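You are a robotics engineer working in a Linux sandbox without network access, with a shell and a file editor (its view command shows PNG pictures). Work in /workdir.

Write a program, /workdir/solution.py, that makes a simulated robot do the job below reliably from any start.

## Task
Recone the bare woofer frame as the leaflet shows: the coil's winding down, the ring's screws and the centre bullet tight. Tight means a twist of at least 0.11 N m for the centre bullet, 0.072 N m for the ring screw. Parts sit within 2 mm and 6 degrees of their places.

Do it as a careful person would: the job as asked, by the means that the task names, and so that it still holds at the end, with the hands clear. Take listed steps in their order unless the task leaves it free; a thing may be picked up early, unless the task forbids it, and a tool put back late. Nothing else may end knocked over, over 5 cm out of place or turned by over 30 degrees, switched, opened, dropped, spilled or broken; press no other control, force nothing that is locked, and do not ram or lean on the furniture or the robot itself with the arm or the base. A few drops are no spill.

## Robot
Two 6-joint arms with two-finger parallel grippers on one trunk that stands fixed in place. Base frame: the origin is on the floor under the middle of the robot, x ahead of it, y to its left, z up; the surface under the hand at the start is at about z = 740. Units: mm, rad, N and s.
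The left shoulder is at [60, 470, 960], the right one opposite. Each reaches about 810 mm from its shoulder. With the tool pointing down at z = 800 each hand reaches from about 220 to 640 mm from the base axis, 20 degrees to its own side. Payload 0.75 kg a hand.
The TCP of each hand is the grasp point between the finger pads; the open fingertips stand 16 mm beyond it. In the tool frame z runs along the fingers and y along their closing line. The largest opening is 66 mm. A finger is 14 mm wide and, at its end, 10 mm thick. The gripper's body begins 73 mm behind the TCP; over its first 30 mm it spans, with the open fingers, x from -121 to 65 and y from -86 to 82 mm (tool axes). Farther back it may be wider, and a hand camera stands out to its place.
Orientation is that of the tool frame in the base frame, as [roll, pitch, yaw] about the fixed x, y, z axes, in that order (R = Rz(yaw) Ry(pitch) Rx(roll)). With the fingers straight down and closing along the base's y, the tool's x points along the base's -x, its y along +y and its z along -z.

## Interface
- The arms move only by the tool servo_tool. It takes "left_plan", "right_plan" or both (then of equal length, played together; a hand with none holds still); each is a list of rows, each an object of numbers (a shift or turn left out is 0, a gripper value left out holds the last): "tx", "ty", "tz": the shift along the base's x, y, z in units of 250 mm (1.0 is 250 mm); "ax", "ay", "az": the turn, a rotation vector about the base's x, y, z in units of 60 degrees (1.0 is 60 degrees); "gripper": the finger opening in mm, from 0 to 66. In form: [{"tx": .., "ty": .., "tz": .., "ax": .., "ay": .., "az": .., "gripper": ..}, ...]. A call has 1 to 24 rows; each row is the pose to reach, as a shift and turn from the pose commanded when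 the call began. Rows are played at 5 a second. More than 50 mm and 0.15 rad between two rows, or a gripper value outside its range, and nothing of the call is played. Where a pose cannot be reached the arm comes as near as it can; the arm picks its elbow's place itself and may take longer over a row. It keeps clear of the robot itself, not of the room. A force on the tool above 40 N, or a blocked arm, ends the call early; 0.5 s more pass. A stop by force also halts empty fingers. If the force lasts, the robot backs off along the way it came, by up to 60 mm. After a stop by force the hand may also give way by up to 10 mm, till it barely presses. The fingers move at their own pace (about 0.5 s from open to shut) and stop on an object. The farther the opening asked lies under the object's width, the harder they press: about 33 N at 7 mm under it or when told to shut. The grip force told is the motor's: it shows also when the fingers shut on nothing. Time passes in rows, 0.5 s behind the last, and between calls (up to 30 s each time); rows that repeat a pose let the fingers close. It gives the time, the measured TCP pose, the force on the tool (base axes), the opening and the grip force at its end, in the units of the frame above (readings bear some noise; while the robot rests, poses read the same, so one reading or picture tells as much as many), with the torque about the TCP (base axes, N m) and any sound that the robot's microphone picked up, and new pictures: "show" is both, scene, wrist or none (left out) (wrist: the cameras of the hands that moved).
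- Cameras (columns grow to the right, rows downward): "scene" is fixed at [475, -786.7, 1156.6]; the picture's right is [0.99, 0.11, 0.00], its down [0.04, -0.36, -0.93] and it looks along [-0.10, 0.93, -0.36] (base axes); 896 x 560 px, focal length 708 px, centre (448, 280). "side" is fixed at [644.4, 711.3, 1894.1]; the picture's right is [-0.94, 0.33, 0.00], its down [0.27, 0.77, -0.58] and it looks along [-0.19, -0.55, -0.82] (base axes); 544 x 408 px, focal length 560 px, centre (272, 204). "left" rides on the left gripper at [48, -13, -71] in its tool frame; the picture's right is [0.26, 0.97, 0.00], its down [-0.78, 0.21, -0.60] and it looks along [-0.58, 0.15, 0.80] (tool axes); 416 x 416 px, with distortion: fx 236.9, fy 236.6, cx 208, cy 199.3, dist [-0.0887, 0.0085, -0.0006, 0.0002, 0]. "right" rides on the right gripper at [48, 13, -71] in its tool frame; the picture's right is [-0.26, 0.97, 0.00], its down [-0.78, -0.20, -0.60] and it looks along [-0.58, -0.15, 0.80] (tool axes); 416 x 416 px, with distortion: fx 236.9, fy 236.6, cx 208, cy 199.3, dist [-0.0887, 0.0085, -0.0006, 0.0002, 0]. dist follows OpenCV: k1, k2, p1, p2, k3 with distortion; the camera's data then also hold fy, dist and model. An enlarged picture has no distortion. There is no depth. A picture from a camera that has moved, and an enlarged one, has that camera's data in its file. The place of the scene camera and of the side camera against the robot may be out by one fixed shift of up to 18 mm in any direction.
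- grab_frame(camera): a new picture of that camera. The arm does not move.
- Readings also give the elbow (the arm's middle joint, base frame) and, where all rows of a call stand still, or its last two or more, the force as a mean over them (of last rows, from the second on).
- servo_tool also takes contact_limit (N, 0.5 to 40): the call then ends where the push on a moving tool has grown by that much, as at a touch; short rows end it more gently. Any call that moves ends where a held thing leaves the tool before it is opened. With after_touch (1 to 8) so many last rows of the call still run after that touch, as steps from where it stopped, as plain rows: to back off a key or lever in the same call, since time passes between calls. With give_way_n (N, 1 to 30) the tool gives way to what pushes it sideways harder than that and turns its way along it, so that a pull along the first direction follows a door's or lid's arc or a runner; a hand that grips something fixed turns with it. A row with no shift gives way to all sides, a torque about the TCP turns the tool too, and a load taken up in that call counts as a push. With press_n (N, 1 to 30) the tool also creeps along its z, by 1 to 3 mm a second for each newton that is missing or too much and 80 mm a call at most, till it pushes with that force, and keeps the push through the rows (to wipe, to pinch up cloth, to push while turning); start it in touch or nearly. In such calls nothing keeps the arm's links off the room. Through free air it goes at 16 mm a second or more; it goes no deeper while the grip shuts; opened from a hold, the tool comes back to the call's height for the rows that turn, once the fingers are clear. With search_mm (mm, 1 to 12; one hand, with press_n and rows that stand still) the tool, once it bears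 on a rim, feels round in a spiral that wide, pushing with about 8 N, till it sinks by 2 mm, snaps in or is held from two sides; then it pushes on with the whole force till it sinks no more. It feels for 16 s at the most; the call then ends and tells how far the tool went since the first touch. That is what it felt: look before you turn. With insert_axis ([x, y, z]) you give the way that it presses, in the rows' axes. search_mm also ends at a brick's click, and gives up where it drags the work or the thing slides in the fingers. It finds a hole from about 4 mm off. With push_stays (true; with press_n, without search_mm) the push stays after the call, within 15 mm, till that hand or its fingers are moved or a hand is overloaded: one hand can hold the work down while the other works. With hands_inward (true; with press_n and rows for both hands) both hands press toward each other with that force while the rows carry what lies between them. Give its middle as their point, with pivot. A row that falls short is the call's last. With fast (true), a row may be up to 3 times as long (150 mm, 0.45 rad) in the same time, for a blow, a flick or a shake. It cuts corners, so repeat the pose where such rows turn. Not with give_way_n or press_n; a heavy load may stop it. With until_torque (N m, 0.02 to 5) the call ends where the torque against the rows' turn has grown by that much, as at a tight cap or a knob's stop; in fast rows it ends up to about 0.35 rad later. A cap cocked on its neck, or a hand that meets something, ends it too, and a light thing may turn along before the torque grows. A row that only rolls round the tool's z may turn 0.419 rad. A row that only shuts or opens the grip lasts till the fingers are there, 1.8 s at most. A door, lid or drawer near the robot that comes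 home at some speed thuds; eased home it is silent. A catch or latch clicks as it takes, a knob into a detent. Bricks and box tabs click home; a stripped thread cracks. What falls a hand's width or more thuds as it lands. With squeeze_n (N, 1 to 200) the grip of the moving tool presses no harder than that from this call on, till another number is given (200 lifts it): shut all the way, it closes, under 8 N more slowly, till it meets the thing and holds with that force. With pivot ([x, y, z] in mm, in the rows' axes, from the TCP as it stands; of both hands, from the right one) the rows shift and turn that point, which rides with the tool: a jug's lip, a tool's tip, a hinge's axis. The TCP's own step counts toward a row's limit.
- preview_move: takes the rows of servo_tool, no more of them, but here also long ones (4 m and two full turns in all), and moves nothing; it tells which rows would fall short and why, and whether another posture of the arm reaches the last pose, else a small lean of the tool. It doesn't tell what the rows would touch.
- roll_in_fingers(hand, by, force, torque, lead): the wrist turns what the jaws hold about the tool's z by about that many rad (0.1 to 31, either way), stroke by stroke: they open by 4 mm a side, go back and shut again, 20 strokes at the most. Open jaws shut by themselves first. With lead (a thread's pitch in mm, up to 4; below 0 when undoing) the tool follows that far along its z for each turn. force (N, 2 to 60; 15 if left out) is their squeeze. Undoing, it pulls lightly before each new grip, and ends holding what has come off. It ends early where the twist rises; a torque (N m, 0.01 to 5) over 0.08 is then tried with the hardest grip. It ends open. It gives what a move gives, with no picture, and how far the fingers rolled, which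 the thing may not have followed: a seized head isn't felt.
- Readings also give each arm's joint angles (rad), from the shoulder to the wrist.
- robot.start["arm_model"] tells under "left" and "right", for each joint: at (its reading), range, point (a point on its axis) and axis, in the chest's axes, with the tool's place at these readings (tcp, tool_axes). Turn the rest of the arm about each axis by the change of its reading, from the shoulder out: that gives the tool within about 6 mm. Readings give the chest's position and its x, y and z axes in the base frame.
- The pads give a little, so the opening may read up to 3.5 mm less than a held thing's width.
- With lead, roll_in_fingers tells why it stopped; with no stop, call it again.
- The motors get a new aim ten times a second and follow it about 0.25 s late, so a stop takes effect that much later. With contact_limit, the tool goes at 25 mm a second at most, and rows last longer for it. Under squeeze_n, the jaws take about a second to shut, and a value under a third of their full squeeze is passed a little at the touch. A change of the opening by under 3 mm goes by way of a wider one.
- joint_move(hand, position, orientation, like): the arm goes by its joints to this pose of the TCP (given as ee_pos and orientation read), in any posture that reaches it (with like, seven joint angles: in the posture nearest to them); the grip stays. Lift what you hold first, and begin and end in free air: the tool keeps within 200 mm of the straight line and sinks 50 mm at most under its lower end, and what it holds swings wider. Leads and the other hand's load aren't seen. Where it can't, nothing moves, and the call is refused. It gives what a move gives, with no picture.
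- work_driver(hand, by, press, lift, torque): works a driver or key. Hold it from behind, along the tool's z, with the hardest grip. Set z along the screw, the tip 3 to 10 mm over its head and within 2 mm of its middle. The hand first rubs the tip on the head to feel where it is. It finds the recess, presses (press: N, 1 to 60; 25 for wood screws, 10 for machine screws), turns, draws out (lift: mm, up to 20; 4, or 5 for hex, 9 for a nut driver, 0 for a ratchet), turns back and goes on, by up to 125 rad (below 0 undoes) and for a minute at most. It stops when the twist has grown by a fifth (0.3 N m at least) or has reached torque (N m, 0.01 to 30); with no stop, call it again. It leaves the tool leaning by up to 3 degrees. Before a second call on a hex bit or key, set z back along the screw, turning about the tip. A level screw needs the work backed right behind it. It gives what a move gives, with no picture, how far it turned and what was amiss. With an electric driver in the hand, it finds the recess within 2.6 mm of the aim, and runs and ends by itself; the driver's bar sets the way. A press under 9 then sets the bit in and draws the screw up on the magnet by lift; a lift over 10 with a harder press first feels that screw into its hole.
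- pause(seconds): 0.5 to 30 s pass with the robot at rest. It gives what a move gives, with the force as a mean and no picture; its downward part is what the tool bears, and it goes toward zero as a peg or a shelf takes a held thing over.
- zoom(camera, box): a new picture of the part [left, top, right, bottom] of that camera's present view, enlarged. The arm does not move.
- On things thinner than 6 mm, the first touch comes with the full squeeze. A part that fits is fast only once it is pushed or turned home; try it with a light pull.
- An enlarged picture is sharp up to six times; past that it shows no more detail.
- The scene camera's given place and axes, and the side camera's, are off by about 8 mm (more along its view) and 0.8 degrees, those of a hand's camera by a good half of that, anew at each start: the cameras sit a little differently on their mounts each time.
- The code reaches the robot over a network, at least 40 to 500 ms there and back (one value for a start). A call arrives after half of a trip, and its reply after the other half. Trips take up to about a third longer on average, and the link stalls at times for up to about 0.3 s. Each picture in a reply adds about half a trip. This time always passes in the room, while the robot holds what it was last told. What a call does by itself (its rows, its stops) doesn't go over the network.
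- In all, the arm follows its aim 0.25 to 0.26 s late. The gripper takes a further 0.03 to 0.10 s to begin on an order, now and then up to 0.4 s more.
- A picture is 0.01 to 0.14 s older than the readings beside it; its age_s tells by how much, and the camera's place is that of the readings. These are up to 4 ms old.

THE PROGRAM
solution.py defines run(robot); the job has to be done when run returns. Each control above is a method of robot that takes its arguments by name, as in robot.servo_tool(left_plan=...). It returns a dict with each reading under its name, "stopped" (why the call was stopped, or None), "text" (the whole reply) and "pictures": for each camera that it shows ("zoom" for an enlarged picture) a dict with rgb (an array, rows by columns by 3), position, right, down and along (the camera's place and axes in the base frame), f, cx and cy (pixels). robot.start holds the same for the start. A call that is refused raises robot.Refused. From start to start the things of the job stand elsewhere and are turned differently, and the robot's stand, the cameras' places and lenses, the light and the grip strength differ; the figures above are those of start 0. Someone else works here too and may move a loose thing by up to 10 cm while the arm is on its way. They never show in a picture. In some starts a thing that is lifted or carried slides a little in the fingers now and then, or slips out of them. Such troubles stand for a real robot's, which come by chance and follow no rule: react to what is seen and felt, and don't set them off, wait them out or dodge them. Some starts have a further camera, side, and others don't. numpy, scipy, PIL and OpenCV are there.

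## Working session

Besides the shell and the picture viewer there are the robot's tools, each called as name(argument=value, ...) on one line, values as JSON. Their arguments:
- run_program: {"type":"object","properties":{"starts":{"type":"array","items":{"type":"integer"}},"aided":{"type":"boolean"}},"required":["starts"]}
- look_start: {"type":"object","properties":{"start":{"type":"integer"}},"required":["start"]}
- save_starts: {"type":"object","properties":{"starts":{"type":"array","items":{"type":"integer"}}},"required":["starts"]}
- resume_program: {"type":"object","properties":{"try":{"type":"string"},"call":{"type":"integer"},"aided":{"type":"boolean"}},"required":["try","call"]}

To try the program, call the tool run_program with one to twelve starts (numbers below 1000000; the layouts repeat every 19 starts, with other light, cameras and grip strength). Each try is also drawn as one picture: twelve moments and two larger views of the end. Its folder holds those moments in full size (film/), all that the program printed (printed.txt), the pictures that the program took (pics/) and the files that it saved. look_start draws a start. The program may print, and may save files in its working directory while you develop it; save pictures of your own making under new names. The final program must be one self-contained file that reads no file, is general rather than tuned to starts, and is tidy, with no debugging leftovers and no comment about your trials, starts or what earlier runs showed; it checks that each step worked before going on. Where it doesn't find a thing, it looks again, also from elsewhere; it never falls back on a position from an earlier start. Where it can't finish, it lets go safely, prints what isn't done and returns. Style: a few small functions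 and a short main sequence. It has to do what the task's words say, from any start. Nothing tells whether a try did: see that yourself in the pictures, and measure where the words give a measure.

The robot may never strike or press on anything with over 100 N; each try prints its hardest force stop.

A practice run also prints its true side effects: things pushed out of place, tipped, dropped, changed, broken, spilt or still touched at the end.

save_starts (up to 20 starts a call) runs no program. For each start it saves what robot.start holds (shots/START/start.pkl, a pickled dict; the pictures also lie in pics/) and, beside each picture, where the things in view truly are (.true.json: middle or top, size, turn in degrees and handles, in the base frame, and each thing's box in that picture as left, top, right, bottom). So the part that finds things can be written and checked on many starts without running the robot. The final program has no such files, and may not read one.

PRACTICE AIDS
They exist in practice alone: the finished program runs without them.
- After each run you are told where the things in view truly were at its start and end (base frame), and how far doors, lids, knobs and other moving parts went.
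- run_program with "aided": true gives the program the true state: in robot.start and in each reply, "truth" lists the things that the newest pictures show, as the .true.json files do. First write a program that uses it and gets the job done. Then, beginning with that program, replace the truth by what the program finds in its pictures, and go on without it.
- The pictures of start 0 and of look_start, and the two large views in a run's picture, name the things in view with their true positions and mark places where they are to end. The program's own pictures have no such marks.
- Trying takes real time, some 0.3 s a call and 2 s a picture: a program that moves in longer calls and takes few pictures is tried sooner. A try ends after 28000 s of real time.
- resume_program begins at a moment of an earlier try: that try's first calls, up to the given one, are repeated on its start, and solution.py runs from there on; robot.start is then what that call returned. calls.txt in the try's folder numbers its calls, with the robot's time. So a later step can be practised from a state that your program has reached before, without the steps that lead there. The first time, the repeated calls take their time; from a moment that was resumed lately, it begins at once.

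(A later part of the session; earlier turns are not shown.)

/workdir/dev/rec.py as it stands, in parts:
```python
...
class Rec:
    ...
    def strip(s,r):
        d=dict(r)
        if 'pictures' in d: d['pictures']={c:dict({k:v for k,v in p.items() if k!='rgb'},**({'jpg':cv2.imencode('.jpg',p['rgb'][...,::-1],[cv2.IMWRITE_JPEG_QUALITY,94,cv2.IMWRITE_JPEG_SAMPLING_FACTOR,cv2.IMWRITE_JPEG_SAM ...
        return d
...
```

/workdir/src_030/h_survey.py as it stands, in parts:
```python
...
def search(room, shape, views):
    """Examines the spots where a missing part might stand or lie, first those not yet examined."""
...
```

run_program(starts=[38,41,52,42,54,43,51,49,55,44,48,39], aided=true)

```text
start 38: the program ran to its end; ended at 2032 s after 1335 calls; force stops 21, the hardest at 40 N; side effects: none; picture: runs/030_start38/film.png
truly, at the start (base frame, mm): bare woofer frame middle [360.0, -36.0, 776.0], turned -84.0 degrees; voice coil middle [370.0, 335.0, 760.0], turned 162.0 degrees; spider ring middle [331.0, 232.0, 754.0], turned -90.0 degrees; paper cone middle [497.0, 289.0, 754.0], turned -97.0 degrees; clamp ring middle [356.0, -215.0, 744.0], turned -88.0 degrees; centre bullet middle [605.0, -184.0, 777.0], turned -32.0 degrees; ring screw middle [470.0, -179.0, 749.0], turned -28.0 degrees; ring screw middle [520.0, 70.0, 749.0], turned -96.0 degrees; ring screw middle [472.0, -54.0, 749.0], turned 24.0 degrees; ring screw middle [468.0, -250.0, 749.0], turned -104.0 degrees; electric cross screwdriver middle [549.0, -247.0, 899.0], turned -90.0 degrees; way bar (green end pushed in: it drives in; red: o middle [544.0, -247.0, 848.0], slid to 5.0 (shut -5.0, open 5.0); cross screwdriver middle [550.0, -334.0, 841.0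], turned -90.0 degrees; electric cross screwdriver shaft middle [550.0, -247.0, 795.0], turned to -0.0 degrees (shut 0.0, open 360.0)
truly, at the end (base frame, mm): bare woofer frame middle [362.0, -36.0, 776.0], turned -82.0 degrees; voice coil middle [361.0, -35.0, 772.0], turned 136.0 degrees; spider ring middle [362.0, -36.0, 778.0], turned -116.0 degrees; paper cone middle [361.0, -36.0, 796.0], turned -125.0 degrees; clamp ring middle [361.0, -36.0, 809.0], turned -37.0 degrees; centre bullet middle [600.0, -188.0, 777.0], turned -21.0 degrees; ring screw middle [416.0, -76.0, 808.0], turned -135.0 degrees; ring screw middle [307.0, 5.0, 808.0], turned 174.0 degrees; ring screw middle [402.0, 19.0, 808.0], turned -97.0 degrees; ring screw middle [321.0, -90.0, 808.0], turned 83.0 degrees; cross screwdriver middle [550.0, -334.0, 841.0], turned -90.0 degrees; electric cross screwdriver middle [549.0, -247.0, 899.0], turned -90.0 degrees; way bar (green end pushed in: it drives in; red: o middle [544.0, -247.0, 848.0], slid to 5.0 (shut -5.0, open 5.0); scrap tray middle [420.0, -590.0, 754.0], turned -90.0 degrees; electric cross screwdriver shaft middle [550.0, -247.0, 795.0], turned to -0.0 degrees (shut 0.0, open 360.0)
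truly, parts that move: way bar (green end pushed in: it drives in; red: o slides from -5 (shut) to 5 (open) mm: 5 at the start, 5 to 5 on the way, 5 at the end; electric cross screwdriver shaft turns from 0 (shut) to 360 (open) degrees: -0 at the start, -0 to -0 on the way, -0 at the end
Trying again: the fingers missed the screw.
Trying again: the fingers missed the screw.
Trying again: the fingers missed the screw.
Trying again: the fingers missed the screw.
Trying again: the right arm was stopped on its way: stopped in row 3 (right hand): the force on the tool passed its limit at 40 N (the readings are from after the stop); the commanded pose is now the measured one.
Trying again: the right arm was stopped on its way: stopped in row 2 (right hand): the force on the tool passed its limit at 40 N (the readings are from after the stop); the commanded pose is now the measured one.
Trying again: the right arm was stopped on its way: stopped in row 3 (right hand): the force on the tool passed its limit at 40 N (the readings are from after the stop); the commanded pose is now the measured one.
Trying again: the right arm was stopped on its way: stopped in row 3 (right hand): the force on the tool passed its limit at 40 N (the readings are from after the stop); the commanded pose is now the measured one.
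Trying again: the bullet is not to be seen.
Stopped: no arm can take the bullet to its place. Not done: bullet.

start 41: the program ran to its end; ended at 1698 s after 853 calls; force stops 0; side effects: none; picture: runs/030_start41/film.png
truly, at the start (base frame, mm): bare woofer frame middle [395.0, -33.0, 776.0], turned 97.0 degrees; voice coil middle [346.0, 326.0, 760.0], turned 85.0 degrees; spider ring middle [330.0, 224.0, 754.0], turned -93.0 degrees; paper cone middle [502.0, 287.0, 754.0], turned 58.0 degrees; clamp ring middle [405.0, -257.0, 744.0], turned -79.0 degrees; centre bullet middle [555.0, 13.0, 777.0], turned -114.0 degrees; ring screw middle [563.0, 138.0, 749.0], turned 44.0 degrees; ring screw middle [329.0, 124.0, 749.0], turned -111.0 degrees; ring screw middle [434.0, -302.0, 748.0], turned 99.0 degrees; ring screw middle [502.0, 87.0, 749.0], turned 119.0 degrees; electric cross screwdriver middle [549.0, -248.0, 899.0], turned -90.0 degrees; cross screwdriver middle [550.0, -334.0, 841.0], turned -90.0 degrees; way bar (green end pushed in: it drives in; red: o middle [544.0, -248.0, 848.0], slid to 5.0 (shut -5.0, open 5.0); electric cross screwdriver shaft middle [550.0, -248.0, 795.0], turned to -0.0 degrees (shut 0.0, open 360.0); scrap tray middle [420.0, -590.0, 754.0], turned -90.0 degrees; leaflet middle [746.0, -56.0, 873.0], turned -86.0 degrees
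truly, at the end (base frame, mm): bare woofer frame middle [398.0, -32.0, 776.0], turned 96.0 degrees; voice coil middle [398.0, -32.0, 772.0], turned 37.0 degrees; spider ring middle [398.0, -32.0, 778.0], turned -135.0 degrees; paper cone middle [398.0, -32.0, 796.0], turned 18.0 degrees; clamp ring middle [398.0, -32.0, 809.0], turned -39.0 degrees; centre bullet middle [555.0, 13.0, 777.0], turned -114.0 degrees; ring screw middle [440.0, 21.0, 813.0], turned 54.0 degrees; ring screw middle [294.0, 164.0, 743.0], turned -131.0 degrees; ring screw middle [355.0, -85.0, 813.0], turned -52.0 degrees; ring screw middle [345.0, 11.0, 813.0], turned 70.0 degrees; cross screwdriver middle [550.0, -334.0, 841.0], turned -90.0 degrees; electric cross screwdriver middle [549.0, -248.0, 899.0], turned -90.0 degrees; way bar (green end pushed in: it drives in; red: o middle [544.0, -248.0, 848.0], slid to 5.0 (shut -5.0, open 5.0); scrap tray middle [420.0, -590.0, 754.0], turned -90.0 degrees; electric cross screwdriver shaft middle [550.0, -248.0, 795.0], turned to -0.0 degrees (shut 0.0, open 360.0)
truly, parts that move: way bar (green end pushed in: it drives in; red: o slides from -5 (shut) to 5 (open) mm: 5 at the start, 5 to 5 on the way, 5 at the end; electric cross screwdriver shaft turns from 0 (shut) to 360 (open) degrees: -0 at the start, -0 to -0 on the way, -0 at the end
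Trying again: the screw is no longer under the hand.
Trying again: the screw is not as it was.
Trying again: the fingers missed the screw.
Trying again: no arm can take the screw to its place.
Trying again: no arm can take the screw to its place.
Trying again: no arm can take the screw to its place.
Trying again: no arm can take the screw to its place.
Trying again: no arm can take the screw to its place.
Stopped: no arm can take the screw to its place. Not done: screw, bullet.

start 52: the program ran to its end; ended at 2093 s after 1327 calls; force stops 0; side effects: none; picture: runs/030_start52/film.png
truly, at the start (base frame, mm): bare woofer frame middle [366.0, -10.0, 776.0], turned -4.0 degrees; voice coil middle [325.0, 119.0, 760.0], turned -123.0 degrees; spider ring middle [327.0, 226.0, 754.0], turned -90.0 degrees; paper cone middle [498.0, 230.0, 758.0], turned -73.0 degrees; clamp ring middle [387.0, -211.0, 744.0], turned -76.0 degrees; centre bullet middle [520.0, 57.0, 777.0], turned -82.0 degrees; ring screw middle [349.0, -216.0, 749.0], turned 72.0 degrees; ring screw middle [470.0, 97.0, 749.0], turned -156.0 degrees; ring screw middle [407.0, 103.0, 749.0], turned 118.0 degrees; ring screw middle [312.0, -189.0, 748.0], turned -112.0 degrees; electric cross screwdriver middle [549.0, -248.0, 899.0], turned -90.0 degrees; way bar (green end pushed in: it drives in; red: o middle [544.0, -248.0, 848.0], slid to 5.0 (shut -5.0, open 5.0); cross screwdriver middle [550.0, -334.0, 841.0], turned -90.0 degrees; electric cross screwdriver shaft middle [550.0, -248.0, 795.0], turned to -0.0 degrees (shut 0.0, open 360.0); leaflet middle [722.0, 61.0, 873.0], turned -99.0 degrees
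truly, at the end (base frame, mm): bare woofer frame middle [371.0, -13.0, 776.0], turned -6.0 degrees; voice coil middle [371.0, -14.0, 772.0], turned -154.0 degrees; spider ring middle [371.0, -13.0, 778.0], turned -119.0 degrees; paper cone middle [371.0, -13.0, 796.0], turned -125.0 degrees; clamp ring middle [371.0, -13.0, 809.0], turned -51.0 degrees; centre bullet middle [371.0, -13.0, 803.0], turned -105.0 degrees; ring screw middle [318.0, -56.0, 808.0], turned 44.0 degrees; ring screw middle [328.0, 40.0, 808.0], turned -106.0 degrees; ring screw middle [424.0, 29.0, 808.0], turned 141.0 degrees; ring screw middle [414.0, -66.0, 808.0], turned -170.0 degrees; cross screwdriver middle [550.0, -334.0, 841.0], turned -90.0 degrees; electric cross screwdriver middle [549.0, -248.0, 899.0], turned -90.0 degrees; way bar (green end pushed in: it drives in; red: o middle [544.0, -248.0, 848.0], slid to 5.0 (shut -5.0, open 5.0); scrap tray middle [420.0, -590.0, 754.0], turned -90.0 degrees; electric cross screwdriver shaft middle [550.0, -248.0, 795.0], turned to -0.0 degrees (shut 0.0, open 360.0)
truly, parts that move: way bar (green end pushed in: it drives in; red: o slides from -5 (shut) to 5 (open) mm: 5 at the start, 5 to 5 on the way, 5 at the end; electric cross screwdriver shaft turns from 0 (shut) to 360 (open) degrees: -0 at the start, -0 to -0 on the way, -0 at the end
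Trying again: the fingers missed the screw.
Trying again: the fingers missed the screw.
Trying again: the fingers missed the screw.

start 42: the program ran to its end; ended at 1734 s after 1210 calls; force stops 0; side effects: none; picture: runs/030_start42/film.png
truly, at the start (base frame, mm): bare woofer frame middle [412.0, 29.0, 776.0], turned -86.0 degrees; voice coil middle [373.0, 170.0, 760.0], turned -99.0 degrees; spider ring middle [388.0, 285.0, 754.0], turned -99.0 degrees; paper cone middle [569.0, 221.0, 759.0], turned -20.0 degrees; clamp ring middle [446.0, -176.0, 744.0], turned -85.0 degrees; centre bullet middle [591.0, 89.0, 777.0], turned 45.0 degrees; ring screw middle [424.0, 189.0, 749.0], turned -112.0 degrees; ring screw middle [518.0, 8.0, 749.0], turned 101.0 degrees; ring screw middle [475.0, -80.0, 749.0], turned 157.0 degrees; ring screw middle [362.0, -79.0, 749.0], turned 10.0 degrees; electric cross screwdriver middle [599.0, -198.0, 899.0], turned -90.0 degrees; way bar (green end pushed in: it drives in; red: o middle [594.0, -198.0, 848.0], slid to 5.0 (shut -5.0, open 5.0); cross screwdriver middle [600.0, -284.0, 841.0], turned -90.0 degrees; electric cross screwdriver shaft middle [600.0, -198.0, 795.0], turned to -0.0 degrees (shut 0.0, open 360.0)
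truly, at the end (base frame, mm): bare woofer frame middle [391.0, 7.0, 776.0], turned -92.0 degrees; voice coil middle [391.0, 6.0, 772.0], turned -109.0 degrees; spider ring middle [390.0, 7.0, 778.0], turned -129.0 degrees; paper cone middle [390.0, 6.0, 796.0], turned -46.0 degrees; clamp ring middle [390.0, 6.0, 809.0], turned -2.0 degrees; centre bullet middle [391.0, 7.0, 803.0], turned 12.0 degrees; ring screw middle [440.0, 53.0, 808.0], turned -112.0 degrees; ring screw middle [344.0, 57.0, 808.0], turned -17.0 degrees; ring screw middle [437.0, -43.0, 808.0], turned 89.0 degrees; ring screw middle [341.0, -39.0, 808.0], turned 136.0 degrees; scrap tray middle [470.0, -540.0, 754.0], turned -90.0 degrees; cross screwdriver middle [600.0, -284.0, 841.0], turned -90.0 degrees; electric cross screwdriver middle [599.0, -198.0, 899.0], turned -90.0 degrees
truly, parts that move: way bar (green end pushed in: it drives in; red: o slides from -5 (shut) to 5 (open) mm: 5 at the start, 5 to 5 on the way, 5 at the end; electric cross screwdriver shaft turns from 0 (shut) to 360 (open) degrees: -0 at the start, -0 to -0 on the way, -0 at the end

start 54: the program ran to its end; ended at 1184 s after 767 calls; force stops 0; side effects: none; picture: runs/030_start54/film.png
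truly, at the start (base frame, mm): bare woofer frame middle [406.0, 19.0, 776.0], turned -167.0 degrees; voice coil middle [419.0, 226.0, 760.0], turned -162.0 degrees; spider ring middle [335.0, 280.0, 754.0], turned -90.0 degrees; paper cone middle [453.0, 326.0, 754.0], turned -93.0 degrees; clamp ring middle [364.0, -218.0, 744.0], turned -72.0 degrees; centre bullet middle [551.0, 242.0, 777.0], turned 157.0 degrees; ring screw middle [357.0, 171.0, 749.0], turned -70.0 degrees; ring screw middle [378.0, -117.0, 749.0], turned 167.0 degrees; ring screw middle [476.0, 135.0, 749.0], turned -92.0 degrees; ring screw middle [475.0, -120.0, 749.0], turned -15.0 degrees; electric cross screwdriver middle [549.0, -198.0, 899.0], turned -90.0 degrees; way bar (green end pushed in: it drives in; red: o middle [544.0, -198.0, 848.0], slid to 5.0 (shut -5.0, open 5.0); electric cross screwdriver shaft middle [550.0, -198.0, 795.0], turned to -0.0 degrees (shut 0.0, open 360.0); cross screwdriver middle [550.0, -284.0, 841.0], turned -90.0 degrees; leaflet middle [744.0, 41.0, 873.0], turned -100.0 degrees
truly, at the end (base frame, mm): bare woofer frame middle [402.0, 21.0, 776.0], turned -170.0 degrees; voice coil middle [402.0, 22.0, 772.0], turned 9.0 degrees; spider ring middle [402.0, 22.0, 778.0], turned -110.0 degrees; paper cone middle [402.0, 21.0, 796.0], turned -127.0 degrees; clamp ring middle [403.0, 21.0, 809.0], turned -80.0 degrees; centre bullet middle [551.0, 242.0, 777.0], turned 157.0 degrees; ring screw middle [347.0, 60.0, 808.0], turned 16.0 degrees; ring screw middle [363.0, -34.0, 813.0], turned 96.0 degrees; ring screw middle [441.0, 77.0, 813.0], turned -97.0 degrees; ring screw middle [459.0, -19.0, 812.0], turned 54.0 degrees; cross screwdriver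 middle [550.0, -284.0, 841.0], turned -90.0 degrees; scrap tray middle [420.0, -540.0, 754.0], turned -90.0 degrees; electric cross screwdriver middle [549.0, -198.0, 899.0], turned -90.0 degrees; way bar (green end pushed in: it drives in; red: o middle [544.0, -198.0, 848.0], slid to 5.0 (shut -5.0, open 5.0)
truly, parts that move: way bar (green end pushed in: it drives in; red: o slides from -5 (shut) to 5 (open) mm: 5 at the start, 5 to 5 on the way, 5 at the end; electric cross screwdriver shaft turns from 0 (shut) to 360 (open) degrees: -0 at the start, -0 to -0 on the way, -0 at the end
Trying again: the screw is not as it was.
Trying again: the fingers missed the screw.
Trying again: the fingers missed the screw.
Trying again: the fingers missed the screw.
Trying again: the fingers missed the screw.
Stopped: the fingers missed the screw. Not done: screw, bullet.

start 43: the program ran to its end; ended at 1704 s after 1143 calls; force stops 0; side effects: none; picture: runs/030_start43/film.png
truly, at the start (base frame, mm): bare woofer frame middle [373.0, 53.0, 776.0], turned -94.0 degrees; voice coil middle [492.0, 117.0, 760.0], turned 159.0 degrees; spider ring middle [333.0, 283.0, 754.0], turned -95.0 degrees; paper cone middle [475.0, 230.0, 762.0], turned -90.0 degrees; clamp ring middle [377.0, -219.0, 744.0], turned -133.0 degrees; centre bullet middle [570.0, 113.0, 777.0], turned -121.0 degrees; ring screw middle [314.0, -57.0, 749.0], turned -1.0 degrees; ring screw middle [558.0, 57.0, 749.0], turned 14.0 degrees; ring screw middle [483.0, -17.0, 749.0], turned 89.0 degrees; ring screw middle [462.0, -52.0, 749.0], turned 172.0 degrees; electric cross screwdriver middle [549.0, -198.0, 899.0], turned -90.0 degrees; way bar (green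 end pushed in: it drives in; red: o middle [544.0, -198.0, 848.0], slid to 5.0 (shut -5.0, open 5.0); cross screwdriver middle [550.0, -284.0, 841.0], turned -90.0 degrees; electric cross screwdriver shaft middle [550.0, -198.0, 795.0], turned to -0.0 degrees (shut 0.0, open 360.0)
truly, at the end (base frame, mm): bare woofer frame middle [360.0, 73.0, 776.0], turned -109.0 degrees; voice coil middle [360.0, 73.0, 772.0], turned 87.0 degrees; spider ring middle [360.0, 73.0, 778.0], turned -130.0 degrees; paper cone middle [360.0, 73.0, 796.0], turned -124.0 degrees; clamp ring middle [359.0, 73.0, 809.0], turned -19.0 degrees; centre bullet middle [360.0, 73.0, 803.0], turned -171.0 degrees; ring screw middle [299.0, 43.0, 808.0], turned 48.0 degrees; ring screw middle [330.0, 134.0, 808.0], turned -82.0 degrees; ring screw middle [421.0, 103.0, 808.0], turned -25.0 degrees; ring screw middle [389.0, 12.0, 808.0], turned 131.0 degrees; scrap tray middle [420.0, -540.0, 754.0], turned -90.0 degrees; cross screwdriver middle [550.0, -284.0, 841.0], turned -90.0 degrees; electric cross screwdriver middle [549.0, -198.0, 899.0], turned -90.0 degrees; way bar (green end pushed in: it drives in; red: o middle [544.0, -198.0, 848.0], slid to 5.0 (shut -5.0, open 5.0)
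truly, parts that move: way bar (green end pushed in: it drives in; red: o slides from -5 (shut) to 5 (open) mm: 5 at the start, 5 to 5 on the way, 5 at the end; electric cross screwdriver shaft turns from 0 (shut) to 360 (open) degrees: -0 at the start, -0 to -0 on the way, -0 at the end
Trying again: the fingers missed the screw.
Trying again: the fingers missed the screw.

start 51: the program ran to its end; ended at 2210 s after 1464 calls; force stops 0; side effects: none; picture: runs/030_start51/film.png
truly, at the start (base frame, mm): bare woofer frame middle [385.0, -21.0, 776.0], turned 176.0 degrees; voice coil middle [347.0, 102.0, 760.0], turned 55.0 degrees; spider ring middle [339.0, 224.0, 754.0], turned -90.0 degrees; paper cone middle [487.0, 230.0, 758.0], turned 47.0 degrees; clamp ring middle [347.0, -225.0, 744.0], turned -92.0 degrees; centre bullet middle [620.0, 26.0, 777.0], turned -109.0 degrees; ring screw middle [445.0, -221.0, 749.0], turned 169.0 degrees; ring screw middle [313.0, -125.0, 749.0], turned -25.0 degrees; ring screw middle [587.0, -164.0, 749.0], turned -161.0 degrees; ring screw middle [617.0, 97.0, 749.0], turned -43.0 degrees; electric cross screwdriver middle [549.0, -248.0, 899.0], turned -90.0 degrees; way bar (green end pushed in: it drives in; red: o middle [544.0, -248.0, 848.0], slid to 5.0 (shut -5.0, open 5.0); cross screwdriver middle [550.0, -334.0, 841.0], turned -90.0 degrees; electric cross screwdriver shaft middle [550.0, -248.0, 795.0], turned to -0.0 degrees (shut 0.0, open 360.0)
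truly, at the end (base frame, mm): bare woofer frame middle [372.0, -2.0, 776.0], turned 166.0 degrees; voice coil middle [373.0, -2.0, 772.0], turned 37.0 degrees; spider ring middle [373.0, -2.0, 778.0], turned -126.0 degrees; paper cone middle [373.0, -2.0, 796.0], turned -11.0 degrees; clamp ring middle [372.0, -2.0, 809.0], turned -149.0 degrees; centre bullet middle [372.0, -2.0, 803.0], turned 149.0 degrees; ring screw middle [314.0, -37.0, 808.0], turned 0.0 degrees; ring screw middle [408.0, -60.0, 808.0], turned 15.0 degrees; ring screw middle [337.0, 56.0, 808.0], turned -64.0 degrees; cross screwdriver middle [550.0, -334.0, 841.0], turned -90.0 degrees; electric cross screwdriver middle [549.0, -248.0, 899.0], turned -90.0 degrees; way bar (green end pushed in: it drives in; red: o middle [544.0, -248.0, 848.0], slid to 5.0 (shut -5.0, open 5.0); scrap tray middle [420.0, -590.0, 754.0], turned -90.0 degrees; electric cross screwdriver shaft middle [550.0, -248.0, 795.0], turned to -0.0 degrees (shut 0.0, open 360.0)
truly, parts that move: way bar (green end pushed in: it drives in; red: o slides from -5 (shut) to 5 (open) mm: 5 at the start, 5 to 5 on the way, 5 at the end; electric cross screwdriver shaft turns from 0 (shut) to 360 (open) degrees: -0 at the start, -0 to -0 on the way, -0 at the end
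Trying again: the ring does not get to its place.
Trying again: the screw is not as it was.
Trying again: the fingers missed the screw.
Trying again: the bullet is not as it was.

start 49: the program ran to its end; ended at 3210 s after 1807 calls; force stops 3, the hardest at 40 N; side effects: none; picture: runs/030_start49/film.png
truly, at the start (base frame, mm): bare woofer frame middle [343.0, 54.0, 776.0], turned 180.0 degrees; voice coil middle [418.0, 180.0, 760.0], turned 100.0 degrees; spider ring middle [281.0, 273.0, 754.0], turned -90.0 degrees; paper cone middle [432.0, 289.0, 755.0], turned -172.0 degrees; clamp ring middle [320.0, -139.0, 744.0], turned -78.0 degrees; centre bullet middle [490.0, 83.0, 777.0], turned -170.0 degrees; ring screw middle [300.0, -242.0, 749.0], turned -24.0 degrees; ring screw middle [446.0, 66.0, 749.0], turned 107.0 degrees; ring screw middle [487.0, 193.0, 749.0], turned 75.0 degrees; ring screw middle [538.0, -5.0, 749.0], turned -108.0 degrees; electric cross screwdriver middle [499.0, -198.0, 899.0], turned -90.0 degrees; way bar (green end pushed in: it drives in; red: o middle [494.0, -198.0, 848.0], slid to 5.0 (shut -5.0, open 5.0); cross screwdriver middle [500.0, -284.0, 841.0], turned -90.0 degrees; electric cross screwdriver shaft middle [500.0, -198.0, 795.0], turned to -0.0 degrees (shut 0.0, open 360.0); leaflet middle [692.0, 25.0, 873.0], turned -98.0 degrees
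truly, at the end (base frame, mm): bare woofer frame middle [347.0, 59.0, 776.0], turned 170.0 degrees; voice coil middle [348.0, 59.0, 772.0], turned 81.0 degrees; spider ring middle [348.0, 59.0, 778.0], turned 35.0 degrees; paper cone middle [348.0, 60.0, 796.0], turned 149.0 degrees; clamp ring middle [347.0, 59.0, 809.0], turned -10.0 degrees; centre bullet middle [490.0, 83.0, 777.0], turned -170.0 degrees; ring screw middle [291.0, 20.0, 813.0], turned -103.0 degrees; ring screw middle [446.0, 66.0, 749.0], turned 107.0 degrees; ring screw middle [476.0, 197.0, 743.0], turned 63.0 degrees; ring screw middle [403.0, 230.0, 751.0], turned -173.0 degrees; cross screwdriver middle [500.0, -284.0, 841.0], turned -90.0 degrees; electric cross screwdriver middle [499.0, -198.0, 899.0], turned -90.0 degrees; scrap tray middle [370.0, -540.0, 754.0], turned -90.0 degrees; way bar (green end pushed in: it drives in; red: o middle [494.0, -198.0, 848.0], slid to 5.0 (shut -5.0, open 5.0); electric cross screwdriver shaft middle [500.0, -198.0, 795.0], turned to -0.0 degrees (shut 0.0, open 360.0)
truly, parts that move: way bar (green end pushed in: it drives in; red: o slides from -5 (shut) to 5 (open) mm: 5 at the start, 5 to 5 on the way, 5 at the end; electric cross screwdriver shaft turns from 0 (shut) to 360 (open) degrees: -0 at the start, -0 to -0 on the way, -0 at the end
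Trying again: the ring is no longer under the hand.
Trying again: the ring slipped out of the fingers.
Trying again: the screw does not go down to its seat.
Trying again: the screw is not as it was.
Trying again: the screw does not go down to its seat.
Trying again: the fingers missed the screw.
TIME UP

start 55: the program ran to its end; ended at 2090 s after 1234 calls; force stops 0; side effects: none; picture: runs/030_start55/film.png
truly, at the start (base frame, mm): bare woofer frame middle [403.0, -22.0, 776.0], turned 4.0 degrees; voice coil middle [569.0, -33.0, 760.0], turned -89.0 degrees; spider ring middle [335.0, 180.0, 754.0], turned -90.0 degrees; paper cone middle [469.0, 179.0, 758.0], turned 119.0 degrees; clamp ring middle [412.0, -326.0, 744.0], turned 88.0 degrees; centre bullet middle [496.0, -188.0, 777.0], turned 47.0 degrees; ring screw middle [613.0, -105.0, 749.0], turned 89.0 degrees; ring screw middle [285.0, 26.0, 749.0], turned -18.0 degrees; ring screw middle [406.0, -171.0, 749.0], turned 11.0 degrees; ring screw middle [370.0, -184.0, 749.0], turned -111.0 degrees; electric cross screwdriver middle [549.0, -298.0, 899.0], turned -90.0 degrees; way bar (green end pushed in: it drives in; red: o middle [544.0, -298.0, 848.0], slid to 5.0 (shut -5.0, open 5.0); cross screwdriver middle [550.0, -384.0, 841.0], turned -90.0 degrees; electric cross screwdriver shaft middle [550.0, -298.0, 795.0], turned to -0.0 degrees (shut 0.0, open 360.0); leaflet middle [773.0, -125.0, 873.0], turned -102.0 degrees; scrap tray middle [420.0, -640.0, 754.0], turned -90.0 degrees
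truly, at the end (base frame, mm): bare woofer frame middle [396.0, 0.0, 776.0], turned -7.0 degrees; voice coil middle [397.0, 1.0, 772.0], turned -98.0 degrees; spider ring middle [396.0, 0.0, 778.0], turned -142.0 degrees; paper cone middle [397.0, 1.0, 796.0], turned 66.0 degrees; clamp ring middle [397.0, 1.0, 809.0], turned 128.0 degrees; centre bullet middle [396.0, 0.0, 803.0], turned 105.0 degrees; ring screw middle [450.0, 42.0, 808.0], turned 48.0 degrees; ring screw middle [355.0, 54.0, 808.0], turned 63.0 degrees; ring screw middle [343.0, -42.0, 808.0], turned -81.0 degrees; ring screw middle [438.0, -53.0, 808.0], turned 175.0 degrees; electric cross screwdriver middle [549.0, -298.0, 899.0], turned -90.0 degrees; cross screwdriver middle [550.0, -384.0, 841.0], turned -90.0 degrees; way bar (green end pushed in: it drives in; red: o middle [544.0, -298.0, 848.0], slid to 5.0 (shut -5.0, open 5.0); electric cross screwdriver shaft middle [550.0, -298.0, 795.0], turned to -0.0 degrees (shut 0.0, open 360.0); scrap tray middle [420.0, -640.0, 754.0], turned -90.0 degrees
truly, parts that move: way bar (green end pushed in: it drives in; red: o slides from -5 (shut) to 5 (open) mm: 5 at the start, 5 to 5 on the way, 5 at the end; electric cross screwdriver shaft turns from 0 (shut) to 360 (open) degrees: -0 at the start, -0 to -0 on the way, -0 at the end
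Trying again: the fingers missed the screw.
Trying again: the fingers missed the screw.

start 44: the program ran to its end; ended at 1808 s after 1081 calls; force stops 0; side effects: none; picture: runs/030_start44/film.png
truly, at the start (base frame, mm): bare woofer frame middle [415.0, -112.0, 776.0], turned -92.0 degrees; voice coil middle [342.0, 29.0, 760.0], turned -29.0 degrees; spider ring middle [335.0, 130.0, 754.0], turned -90.0 degrees; paper cone middle [520.0, 119.0, 755.0], turned 146.0 degrees; clamp ring middle [371.0, -304.0, 744.0], turned -77.0 degrees; centre bullet middle [550.0, -53.0, 777.0], turned 63.0 degrees; ring screw middle [579.0, -105.0, 749.0], turned 92.0 degrees; ring screw middle [547.0, -91.0, 749.0], turned 139.0 degrees; ring screw middle [282.0, -98.0, 749.0], turned -39.0 degrees; ring screw middle [609.0, -137.0, 749.0], turned -2.0 degrees; electric cross screwdriver middle [549.0, -348.0, 899.0], turned -90.0 degrees; way bar (green end pushed in: it drives in; red: o middle [544.0, -348.0, 848.0], slid to 5.0 (shut -5.0, open 5.0); cross screwdriver middle [550.0, -434.0, 841.0], turned -90.0 degrees; electric cross screwdriver shaft middle [550.0, -348.0, 795.0], turned to -0.0 degrees (shut 0.0, open 360.0); scrap tray middle [420.0, -690.0, 754.0], turned -90.0 degrees
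truly, at the end (base frame, mm): bare woofer frame middle [413.0, -114.0, 776.0], turned -95.0 degrees; voice coil middle [413.0, -114.0, 772.0], turned -48.0 degrees; spider ring middle [413.0, -113.0, 778.0], turned -149.0 degrees; paper cone middle [414.0, -113.0, 796.0], turned 114.0 degrees; clamp ring middle [413.0, -114.0, 809.0], turned -50.0 degrees; centre bullet middle [413.0, -114.0, 803.0], turned 61.0 degrees; ring screw middle [465.0, -70.0, 808.0], turned 26.0 degrees; ring screw middle [457.0, -165.0, 808.0], turned 37.0 degrees; ring screw middle [361.0, -157.0, 808.0], turned 137.0 degrees; ring screw middle [369.0, -62.0, 808.0], turned -7.0 degrees; electric cross screwdriver middle [549.0, -348.0, 899.0], turned -90.0 degrees; cross screwdriver middle [550.0, -434.0, 841.0], turned -90.0 degrees; way bar (green end pushed in: it drives in; red: o middle [544.0, -348.0, 848.0], slid to 5.0 (shut -5.0, open 5.0); electric cross screwdriver shaft middle [550.0, -348.0, 795.0], turned to -0.0 degrees (shut 0.0, open 360.0)
truly, parts that move: way bar (green end pushed in: it drives in; red: o slides from -5 (shut) to 5 (open) mm: 5 at the start, 5 to 5 on the way, 5 at the end; electric cross screwdriver shaft turns from 0 (shut) to 360 (open) degrees: -0 at the start, -0 to -0 on the way, -0 at the end
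Trying again: the fingers missed the screw.
Trying again: the fingers missed the screw.

start 48: the program ran to its end; ended at 3442 s after 2047 calls; force stops 1, the hardest at 40 N; side effects: none; picture: runs/030_start48/film.png
truly, at the start (base frame, mm): bare woofer frame middle [377.0, 22.0, 776.0], turned -87.0 degrees; voice coil middle [316.0, 398.0, 760.0], turned 11.0 degrees; spider ring middle [335.0, 280.0, 754.0], turned -90.0 degrees; paper cone middle [464.0, 281.0, 758.0], turned -126.0 degrees; clamp ring middle [361.0, -159.0, 744.0], turned -95.0 degrees; centre bullet middle [517.0, 156.0, 777.0], turned 169.0 degrees; ring screw middle [455.0, 150.0, 749.0], turned 104.0 degrees; ring screw middle [472.0, -127.0, 749.0], turned 177.0 degrees; ring screw middle [421.0, -244.0, 749.0], turned -151.0 degrees; ring screw middle [479.0, -69.0, 749.0], turned -163.0 degrees; electric cross screwdriver middle [549.0, -198.0, 899.0], turned -90.0 degrees; way bar (green end pushed in: it drives in; red: o middle [544.0, -198.0, 848.0], slid to 5.0 (shut -5.0, open 5.0); cross screwdriver middle [550.0, -284.0, 841.0], turned -90.0 degrees; electric cross screwdriver shaft middle [550.0, -198.0, 795.0], turned to -0.0 degrees (shut 0.0, open 360.0); leaflet middle [723.0, 45.0, 873.0], turned -85.0 degrees
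truly, at the end (base frame, mm): bare woofer frame middle [381.0, 22.0, 776.0], turned -94.0 degrees; voice coil middle [381.0, 22.0, 772.0], turned -35.0 degrees; spider ring middle [381.0, 22.0, 778.0], turned -116.0 degrees; paper cone middle [381.0, 22.0, 796.0], turned 176.0 degrees; clamp ring middle [382.0, 22.0, 809.0], turned 176.0 degrees; centre bullet middle [517.0, 156.0, 777.0], turned 169.0 degrees; ring screw middle [521.0, 40.0, 743.0], turned 34.0 degrees; ring screw middle [337.0, 73.0, 813.0], turned -46.0 degrees; ring screw middle [426.0, -29.0, 813.0], turned -113.0 degrees; leaflet middle [723.0, 45.0, 873.0], turned -85.0 degrees; way bar (green end pushed in: it drives in; red: o middle [544.0, -198.0, 848.0], slid to 5.0 (shut -5.0, open 5.0); electric cross screwdriver shaft middle [550.0, -198.0, 795.0], turned to -0.0 degrees (shut 0.0, open 360.0); electric cross screwdriver middle [549.0, -198.0, 899.0], turned -90.0 degrees; cross screwdriver middle [550.0, -284.0, 841.0], turned -90.0 degrees; scrap tray middle [420.0, -540.0, 754.0], turned -90.0 degrees
truly, parts that move: way bar (green end pushed in: it drives in; red: o slides from -5 (shut) to 5 (open) mm: 5 at the start, 5 to 5 on the way, 5 at the end; electric cross screwdriver shaft turns from 0 (shut) to 360 (open) degrees: -0 at the start, -0 to -0 on the way, -0 at the end
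Trying again: the fingers missed the screw.
Trying again: the screw does not go down to its seat.
Trying again: the fingers missed the screw.
Trying again: the screw does not go down to its seat.
Trying again: the screw does not go down to its seat.
Trying again: no arm can take the screw to its place.
Trying again: the screw is not as it was.
Trying again: no arm can take the screw to its place.
TIME UP

start 39: the program ran to its end; ended at 1644 s after 1100 calls; force stops 0; side effects: none; picture: runs/030_start39/film.png
truly, at the start (base frame, mm): bare woofer frame middle [359.0, 81.0, 776.0], turned -102.0 degrees; voice coil middle [403.0, 203.0, 760.0], turned -100.0 degrees; spider ring middle [338.0, 323.0, 754.0], turned -87.0 degrees; paper cone middle [495.0, 355.0, 754.0], turned -139.0 degrees; clamp ring middle [392.0, -195.0, 744.0], turned 4.0 degrees; centre bullet middle [504.0, -91.0, 777.0], turned -97.0 degrees; ring screw middle [574.0, 85.0, 749.0], turned -17.0 degrees; ring screw middle [382.0, -83.0, 749.0], turned 5.0 degrees; ring screw middle [560.0, 216.0, 749.0], turned -150.0 degrees; ring screw middle [494.0, 101.0, 749.0], turned 118.0 degrees; electric cross screwdriver middle [549.0, -148.0, 899.0], turned -90.0 degrees; way bar (green end pushed in: it drives in; red: o middle [544.0, -148.0, 848.0], slid to 5.0 (shut -5.0, open 5.0); cross screwdriver middle [550.0, -234.0, 841.0], turned -90.0 degrees; electric cross screwdriver shaft middle [550.0, -148.0, 795.0], turned to -0.0 degrees (shut 0.0, open 360.0); leaflet middle [746.0, 225.0, 873.0], turned -84.0 degrees
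truly, at the end (base frame, mm): bare woofer frame middle [363.0, 77.0, 776.0], turned -109.0 degrees; voice coil middle [363.0, 77.0, 772.0], turned -73.0 degrees; spider ring middle [363.0, 76.0, 778.0], turned -120.0 degrees; paper cone middle [363.0, 77.0, 796.0], turned 175.0 degrees; clamp ring middle [363.0, 76.0, 809.0], turned 117.0 degrees; centre bullet middle [363.0, 77.0, 803.0], turned 153.0 degrees; ring screw middle [333.0, 138.0, 808.0], turned 72.0 degrees; ring screw middle [302.0, 46.0, 808.0], turned 138.0 degrees; ring screw middle [424.0, 107.0, 808.0], turned 103.0 degrees; ring screw middle [393.0, 16.0, 808.0], turned 136.0 degrees; scrap tray middle [420.0, -490.0, 754.0], turned -90.0 degrees; cross screwdriver middle [550.0, -234.0, 841.0], turned -90.0 degrees; electric cross screwdriver middle [549.0, -148.0, 899.0], turned -90.0 degrees
truly, parts that move: way bar (green end pushed in: it drives in; red: o slides from -5 (shut) to 5 (open) mm: 5 at the start, 5 to 5 on the way, 5 at the end; electric cross screwdriver shaft turns from 0 (shut) to 360 (open) degrees: -0 at the start, -0 to -0 on the way, -0 at the end
Trying again: the screw is not as it was.
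Trying again: the fingers missed the screw.
```

```bash
cd /workdir; for r in runs/030_*; do echo $r $(tail -1 $r/out.txt) $(ls $r); done; cat > dev/sk.py <<'EOF'
import sys,re
for r in sys.argv[1:]:
    print('==',r); last=None; o=[]; on=False
    for l in open(f'/workdir/runs/{r}/out.txt'):
        l=l.strip()
        if l.startswith('> tighten'): on=True
        if l.startswith('> plan'): on=False
        if not on: continue
        if l.startswith('grip'): g=l.split()[2]; first=True
        if l.startswith('h '): h=re.search(r'-> \[(.*?)\] ([\d.]+)',l); hh=[float(x) for x in h[1].split()]
        if l.startswith('roll') and first:
            first=False; m=re.search(r'\[ *(-?[\d.]+) +(-?[\d.]+) +(-?[\d.]+) *\] \[.*\] ([\d.]+)',l); last=(float(m[3]),float(m[4]))
        if l.startswith('ST turned'):
            m=re.match(r"ST turned (-?[\d.]+) held (\w+) \[(.*)\] \[(.*)\]",l); T=re.findall(r"\[([-\d.]+), ([-\d.]+), ([-\d.]+)\] y(-?\d+) t(\d+)",m[3])
            s=f"{float(m[1]):.0f}{'H' if m[2]=='True' else ''} z{last[0]-800:.1f} o{g}/{last[1]}"
            if len(T)>1: s+=f" s{float(T[0][2])-800:.0f}"+(f" t{T[0][4]}" if T[0][4]!='0' else '')
            if len(T)>1 and float(m[1])>(34 if last[1]<12 else 22): s+=f" a{m[4][:-2]} F{T[-1][3]}"
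            o.append(s)
        elif l.startswith(('< take_stance','< TROUBLE tighten','< sighted')):
            if o: print('   ',' | '.join(o)); o=[]
            print(l[:200],*(['grip',g,'hover',hh] if 'TROUBLE' in l else []))
EOF
python3 dev/sk.py 030_start54 030_start52 030_start38
```

```text
runs/030_start38 END t 2032.4 w 3481 cal.pkl calls.txt film film.png log.pkl out.txt pics printed.txt solution.py tags.pkl
runs/030_start39 END t 1643.7 w 3292 cal.pkl calls.txt film film.png log.pkl out.txt pics printed.txt solution.py tags.pkl
runs/030_start41 END t 1697.9 w 2227 cal.pkl calls.txt film film.png log.pkl out.txt pics printed.txt solution.py tags.pkl
runs/030_start42 END t 1734.1 w 3781 cal.pkl calls.txt film film.png log.pkl out.txt pics printed.txt solution.py tags.pkl
runs/030_start43 END t 1704.0 w 3394 cal.pkl calls.txt film film.png log.pkl out.txt pics printed.txt solution.py tags.pkl
runs/030_start44 END t 1807.9 w 3145 cal.pkl calls.txt film film.png log.pkl out.txt pics printed.txt solution.py tags.pkl
runs/030_start48 END t 3442.2 w 4502 cal.pkl calls.txt film film.png log.pkl out.txt pics printed.txt solution.py tags.pkl
runs/030_start49 END t 3209.6 w 4504 cal.pkl calls.txt film film.png log.pkl out.txt pics printed.txt solution.py tags.pkl
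runs/030_start51 END t 2209.5 w 4182 cal.pkl calls.txt film film.png log.pkl out.txt pics printed.txt solution.py tags.pkl
runs/030_start52 END t 2093.0 w 3621 cal.pkl calls.txt film film.png log.pkl out.txt pics printed.txt solution.py tags.pkl
runs/030_start54 END t 1183.9 w 1993 cal.pkl calls.txt film film.png log.pkl out.txt pics printed.txt solution.py tags.pkl
runs/030_start55 END t 2090.1 w 4074 cal.pkl calls.txt film film.png log.pkl out.txt pics printed.txt solution.py tags.pkl
== 030_start54
< take_stance left z 815.5 sweep 3.6 span 508 tilt 0
    4 z19.9 o7.6/8.1 s15 t3
< TROUBLE tighten the fingers missed the screw grip 0.0 hover [-2.72, 3.76, 6.24]
< take_stance left z 815.5 sweep 3.6 span 503 tilt 0
    7 z20.4 o7.5/7.6 s12 | 11 z17.2 o7.9/7.9 s12 | 14 z16.2 o8.0/8.0 s11 | 18 z15.8 o8.0/8.0 s11 | 22 z15.0 o7.9/7.9 s10 | 25 z14.6 o8.0/8.0 s10 | 29 z13.9 o7.8/7.8 s9 | 32 z13.1 o7.9/7.9 s9 | 36 z13.0 o8.0/8.0 s9 a202 F-170 | 39 z12.9 o7.9/7.9 s8 a357 F-170 | 41H z13.2 o8.0/8.0 s8 a207 F-170 | 41H z13.0 o7.8/7.9 s8 a186 F-170
< sighted screw [344.2  61.5 808.1] t3
< take_stance right z 815.5 sweep 3.6 span 536 tilt 0
< TROUBLE tighten the fingers missed the screw grip 0.0 hover [0.2, -0.46, 6.76]
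< take_stance right z 815.5 sweep 3.6 span 535 tilt 1
< TROUBLE tighten the fingers missed the screw grip 0.0 hover [0.56, -0.08, 10.76]
< take_stance right z 815.5 sweep 3.6 span 536 tilt 0
< TROUBLE tighten the fingers missed the screw grip 0.1 hover [0.57, -0.16, 7.66]
< take_stance right z 815.5 sweep 3.6 span 536 tilt 0
< TROUBLE tighten the fingers missed the screw grip 0.0 hover [0.0, -0.52, 9.56]
== 030_start52
< take_stance right z 815.5 sweep 3.6 span 491 tilt 0
    4 z19.7 o7.5/7.5 s12 | 7 z18.2 o8.0/8.0 s12 | 11 z15.5 o7.7/7.6 s11 | 14 z15.2 o7.9/7.9 s11 | 18 z16.0 o7.4/7.4 s10 | 22 z15.5 o7.3/7.3 s10 | 25 z14.4 o7.9/7.9 s9 | 29 z13.9 o7.7/7.6 s9 | 32 z13.4 o7.8/7.7 s8 | 36 z13.2 o7.7/7.7 s8 a207 F1 | 38H z12.6 o7.9/7.6 s8 a67 F0 | 39H z12.5 o7.9/7.9 s8 a50 F0
< sighted screw [325.3 -66.6 807.8] t1
< take_stance left z 815.5 sweep 3.6 span 519 tilt 0
    4 z18.7 o7.7/7.5 s12 | 7 z18.0 o7.0/7.0 s12 | 11 z16.6 o7.8/7.8 s11 | 14 z15.9 o7.9/7.9 s11 | 18 z15.1 o7.9/7.9 s10 | 22 z14.5 o7.8/7.8 s10 | 25 z13.7 o8.0/8.0 s10 | 29 z13.6 o7.8/7.8 s9 | 32 z13.4 o7.9/7.9 s9 | 36H z13.3 o8.1/7.7 s8 a115 F0 | 39 z13.5 o7.7/7.7 s8 a274 F0 | 39H z14.2 o7.9/7.2 s8 a259 F0 | 39H z14.3 o7.6/7.6 s8 a259 F0
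< sighted screw [326.6  29.9 807.6] t2
< take_stance right z 815.5 sweep 3.6 span 548 tilt 0
< TROUBLE tighten the fingers missed the screw grip 0.0 hover [0.24, 0.15, 8.36]
< take_stance right z 815.5 sweep 3.6 span 548 tilt 1
< TROUBLE tighten the fingers missed the screw grip 0.0 hover [0.2, 0.38, 12.39]
< take_stance right z 815.5 sweep 3.6 span 549 tilt 0
    4 z19.1 o7.7/7.6 s12 | 7 z17.4 o7.3/7.3 s12 | 11 z16.9 o7.5/7.4 s11 | 14 z14.6 o7.7/7.7 s11 | 18 z14.7 o8.1/8.1 s10 | 22 z13.9 o7.6/7.6 s10 | 25 z14.4 o7.9/7.9 s9 | 29 z14.0 o7.6/7.6 s9 | 32 z13.6 o7.8/7.8 s8 | 36 z13.1 o7.9/7.9 s8 a317 F0 | 38H z12.9 o8.0/7.8 s8 a206 F-1 | 38H z12.9 o7.7/7.7 s8 a195 F0
< sighted screw [422.6 -68.4 807.3] t2
< take_stance left z 815.5 sweep 3.6 span 578 tilt 0
    4 z19.7 o7.5/7.5 s12 | 7 z14.7 o8.0/8.0 s12 | 11 z14.4 o7.8/7.8 s12 | 14 z14.5 o8.0/8.0 s11 | 18 z15.0 o7.7/7.7 s10 | 22 z13.6 o7.9/7.9 s10 | 25 z13.3 o7.6/7.6 s9 | 29 z13.3 o8.0/8.0 s9 | 32 z13.5 o7.6/7.9 s8 | 33H z13.3 o7.9/7.9 s8 | 34H z13.5 o7.8/7.8 s8
< sighted screw [427.2  29.5 807.7] t2
< take_stance right z 820.0 sweep 3.6 span 560 tilt 0
    4 z26.9 o21.2/21.2 s7 | 7 z24.7 o21.5/21.5 s6 | 11 z21.0 o21.7/21.7 s6 | 14 z18.4 o21.4/21.4 s5 | 18 z19.3 o21.8/21.8 s4 | 22 z18.5 o21.5/21.5 s4 | 25H z17.6 o21.4/21.4 s3 a265 F-3 | 25H z17.3 o21.1/21.1 s3 a261 F-6
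< sighted bullet [376.2 -16.7 804.9] t0
== 030_start38
< take_stance right z 815.5 sweep 3.6 span 467 tilt 0
< TROUBLE tighten the fingers missed the screw grip 0.0 hover [0.21, -0.42, 7.45]
< take_stance right z 815.5 sweep 3.6 span 467 tilt 0
    4 z17.9 o7.4/7.4 s12 | 7 z17.3 o7.5/7.5 s12 | 11 z17.0 o7.6/7.5 s11 | 14 z15.8 o7.7/7.8 s11 | 18 z15.4 o7.7/7.7 s10 | 22 z15.2 o7.7/7.3 s10 | 25 z15.3 o7.7/7.6 s9 | 29 z14.8 o7.2/7.2 s9 | 32 z13.7 o7.7/7.7 s8 | 36 z13.6 o7.5/7.5 s8 a314 F-82 | 38H z13.7 o7.7/8.0 s8 a167 F-82 | 39H z13.8 o7.5/7.5 s8 a165 F-82
< sighted screw [319.6 -90.4 807.4] t1
< take_stance right z 815.5 sweep 3.6 span 540 tilt 0
< TROUBLE tighten the fingers missed the screw grip 0.0 hover [0.51, 0.22, 9.52]
< take_stance right z 815.5 sweep 3.6 span 541 tilt 0
< TROUBLE tighten the fingers missed the screw grip 0.1 hover [0.13, 0.26, 7.31]
< take_stance right z 815.5 sweep 3.6 span 540 tilt 0
    4 z18.1 o7.5/7.5 s12 | 7 z16.9 o7.6/7.5 s12 | 11 z16.0 o7.6/7.6 s11 | 14 z15.9 o7.7/7.7 s11 | 18 z15.4 o7.9/7.9 s10 | 22 z14.1 o8.0/8.0 s10 | 25 z13.1 o7.8/7.8 s9 | 29 z13.4 o7.7/7.7 s9 | 32 z13.1 o7.8/7.8 s8 | 35H z13.0 o8.1/8.1 s8 a55 F-82 | 38H z12.9 o8.0/8.0 s8 a284 F-82 | 38H z13.2 o7.4/8.0 s8 a255 F-82
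< sighted screw [303.7   5.  807.4] t2
< take_stance right z 815.5 sweep 3.6 span 535 tilt 0
    4 z18.8 o7.4/7.4 s12 | 7 z16.5 o7.9/7.8 s12 | 11 z15.5 o7.9/7.9 s11 | 14 z14.7 o7.7/7.7 s11 | 18 z15.8 o7.7/7.6 s10 | 22 z14.9 o7.8/7.8 s10 | 25 z13.9 o7.7/7.7 s9 | 29 z13.9 o7.6/7.6 s9 | 32 z13.7 o7.9/7.9 s8 | 36 z12.6 o7.7/7.8 s8 a79 F-82 | 38H z13.9 o7.2/7.5 s8 a315 F-82 | 38H z12.7 o7.8/7.7 s8 a307 F-82
< sighted screw [413.1 -77.3 807.5] t1
< take_stance left z 815.5 sweep 3.6 span 569 tilt 0
< TROUBLE tighten the fingers missed the screw grip 0.3 hover [-0.05, -0.57, 9.26]
< take_stance left z 815.5 sweep 3.6 span 569 tilt 0
    4 z19.6 o7.9/7.9 s17 t1 | 7 z16.4 o7.8/7.8 s12 | 11 z14.2 o8.1/7.7 s12 | 14 z15.2 o8.0/8.0 s11 | 18 z14.4 o7.9/7.9 s11 | 22 z14.3 o8.0/8.0 s10 | 25 z13.9 o7.8/7.8 s10 | 29 z13.9 o7.9/7.9 s9 | 32 z14.1 o7.7/7.7 s9 | 33H z13.9 o7.8/7.8 s8 | 34H z13.9 o7.9/7.9 s8 a345 F-82
< sighted screw [399.6  20.  807.5] t1
```

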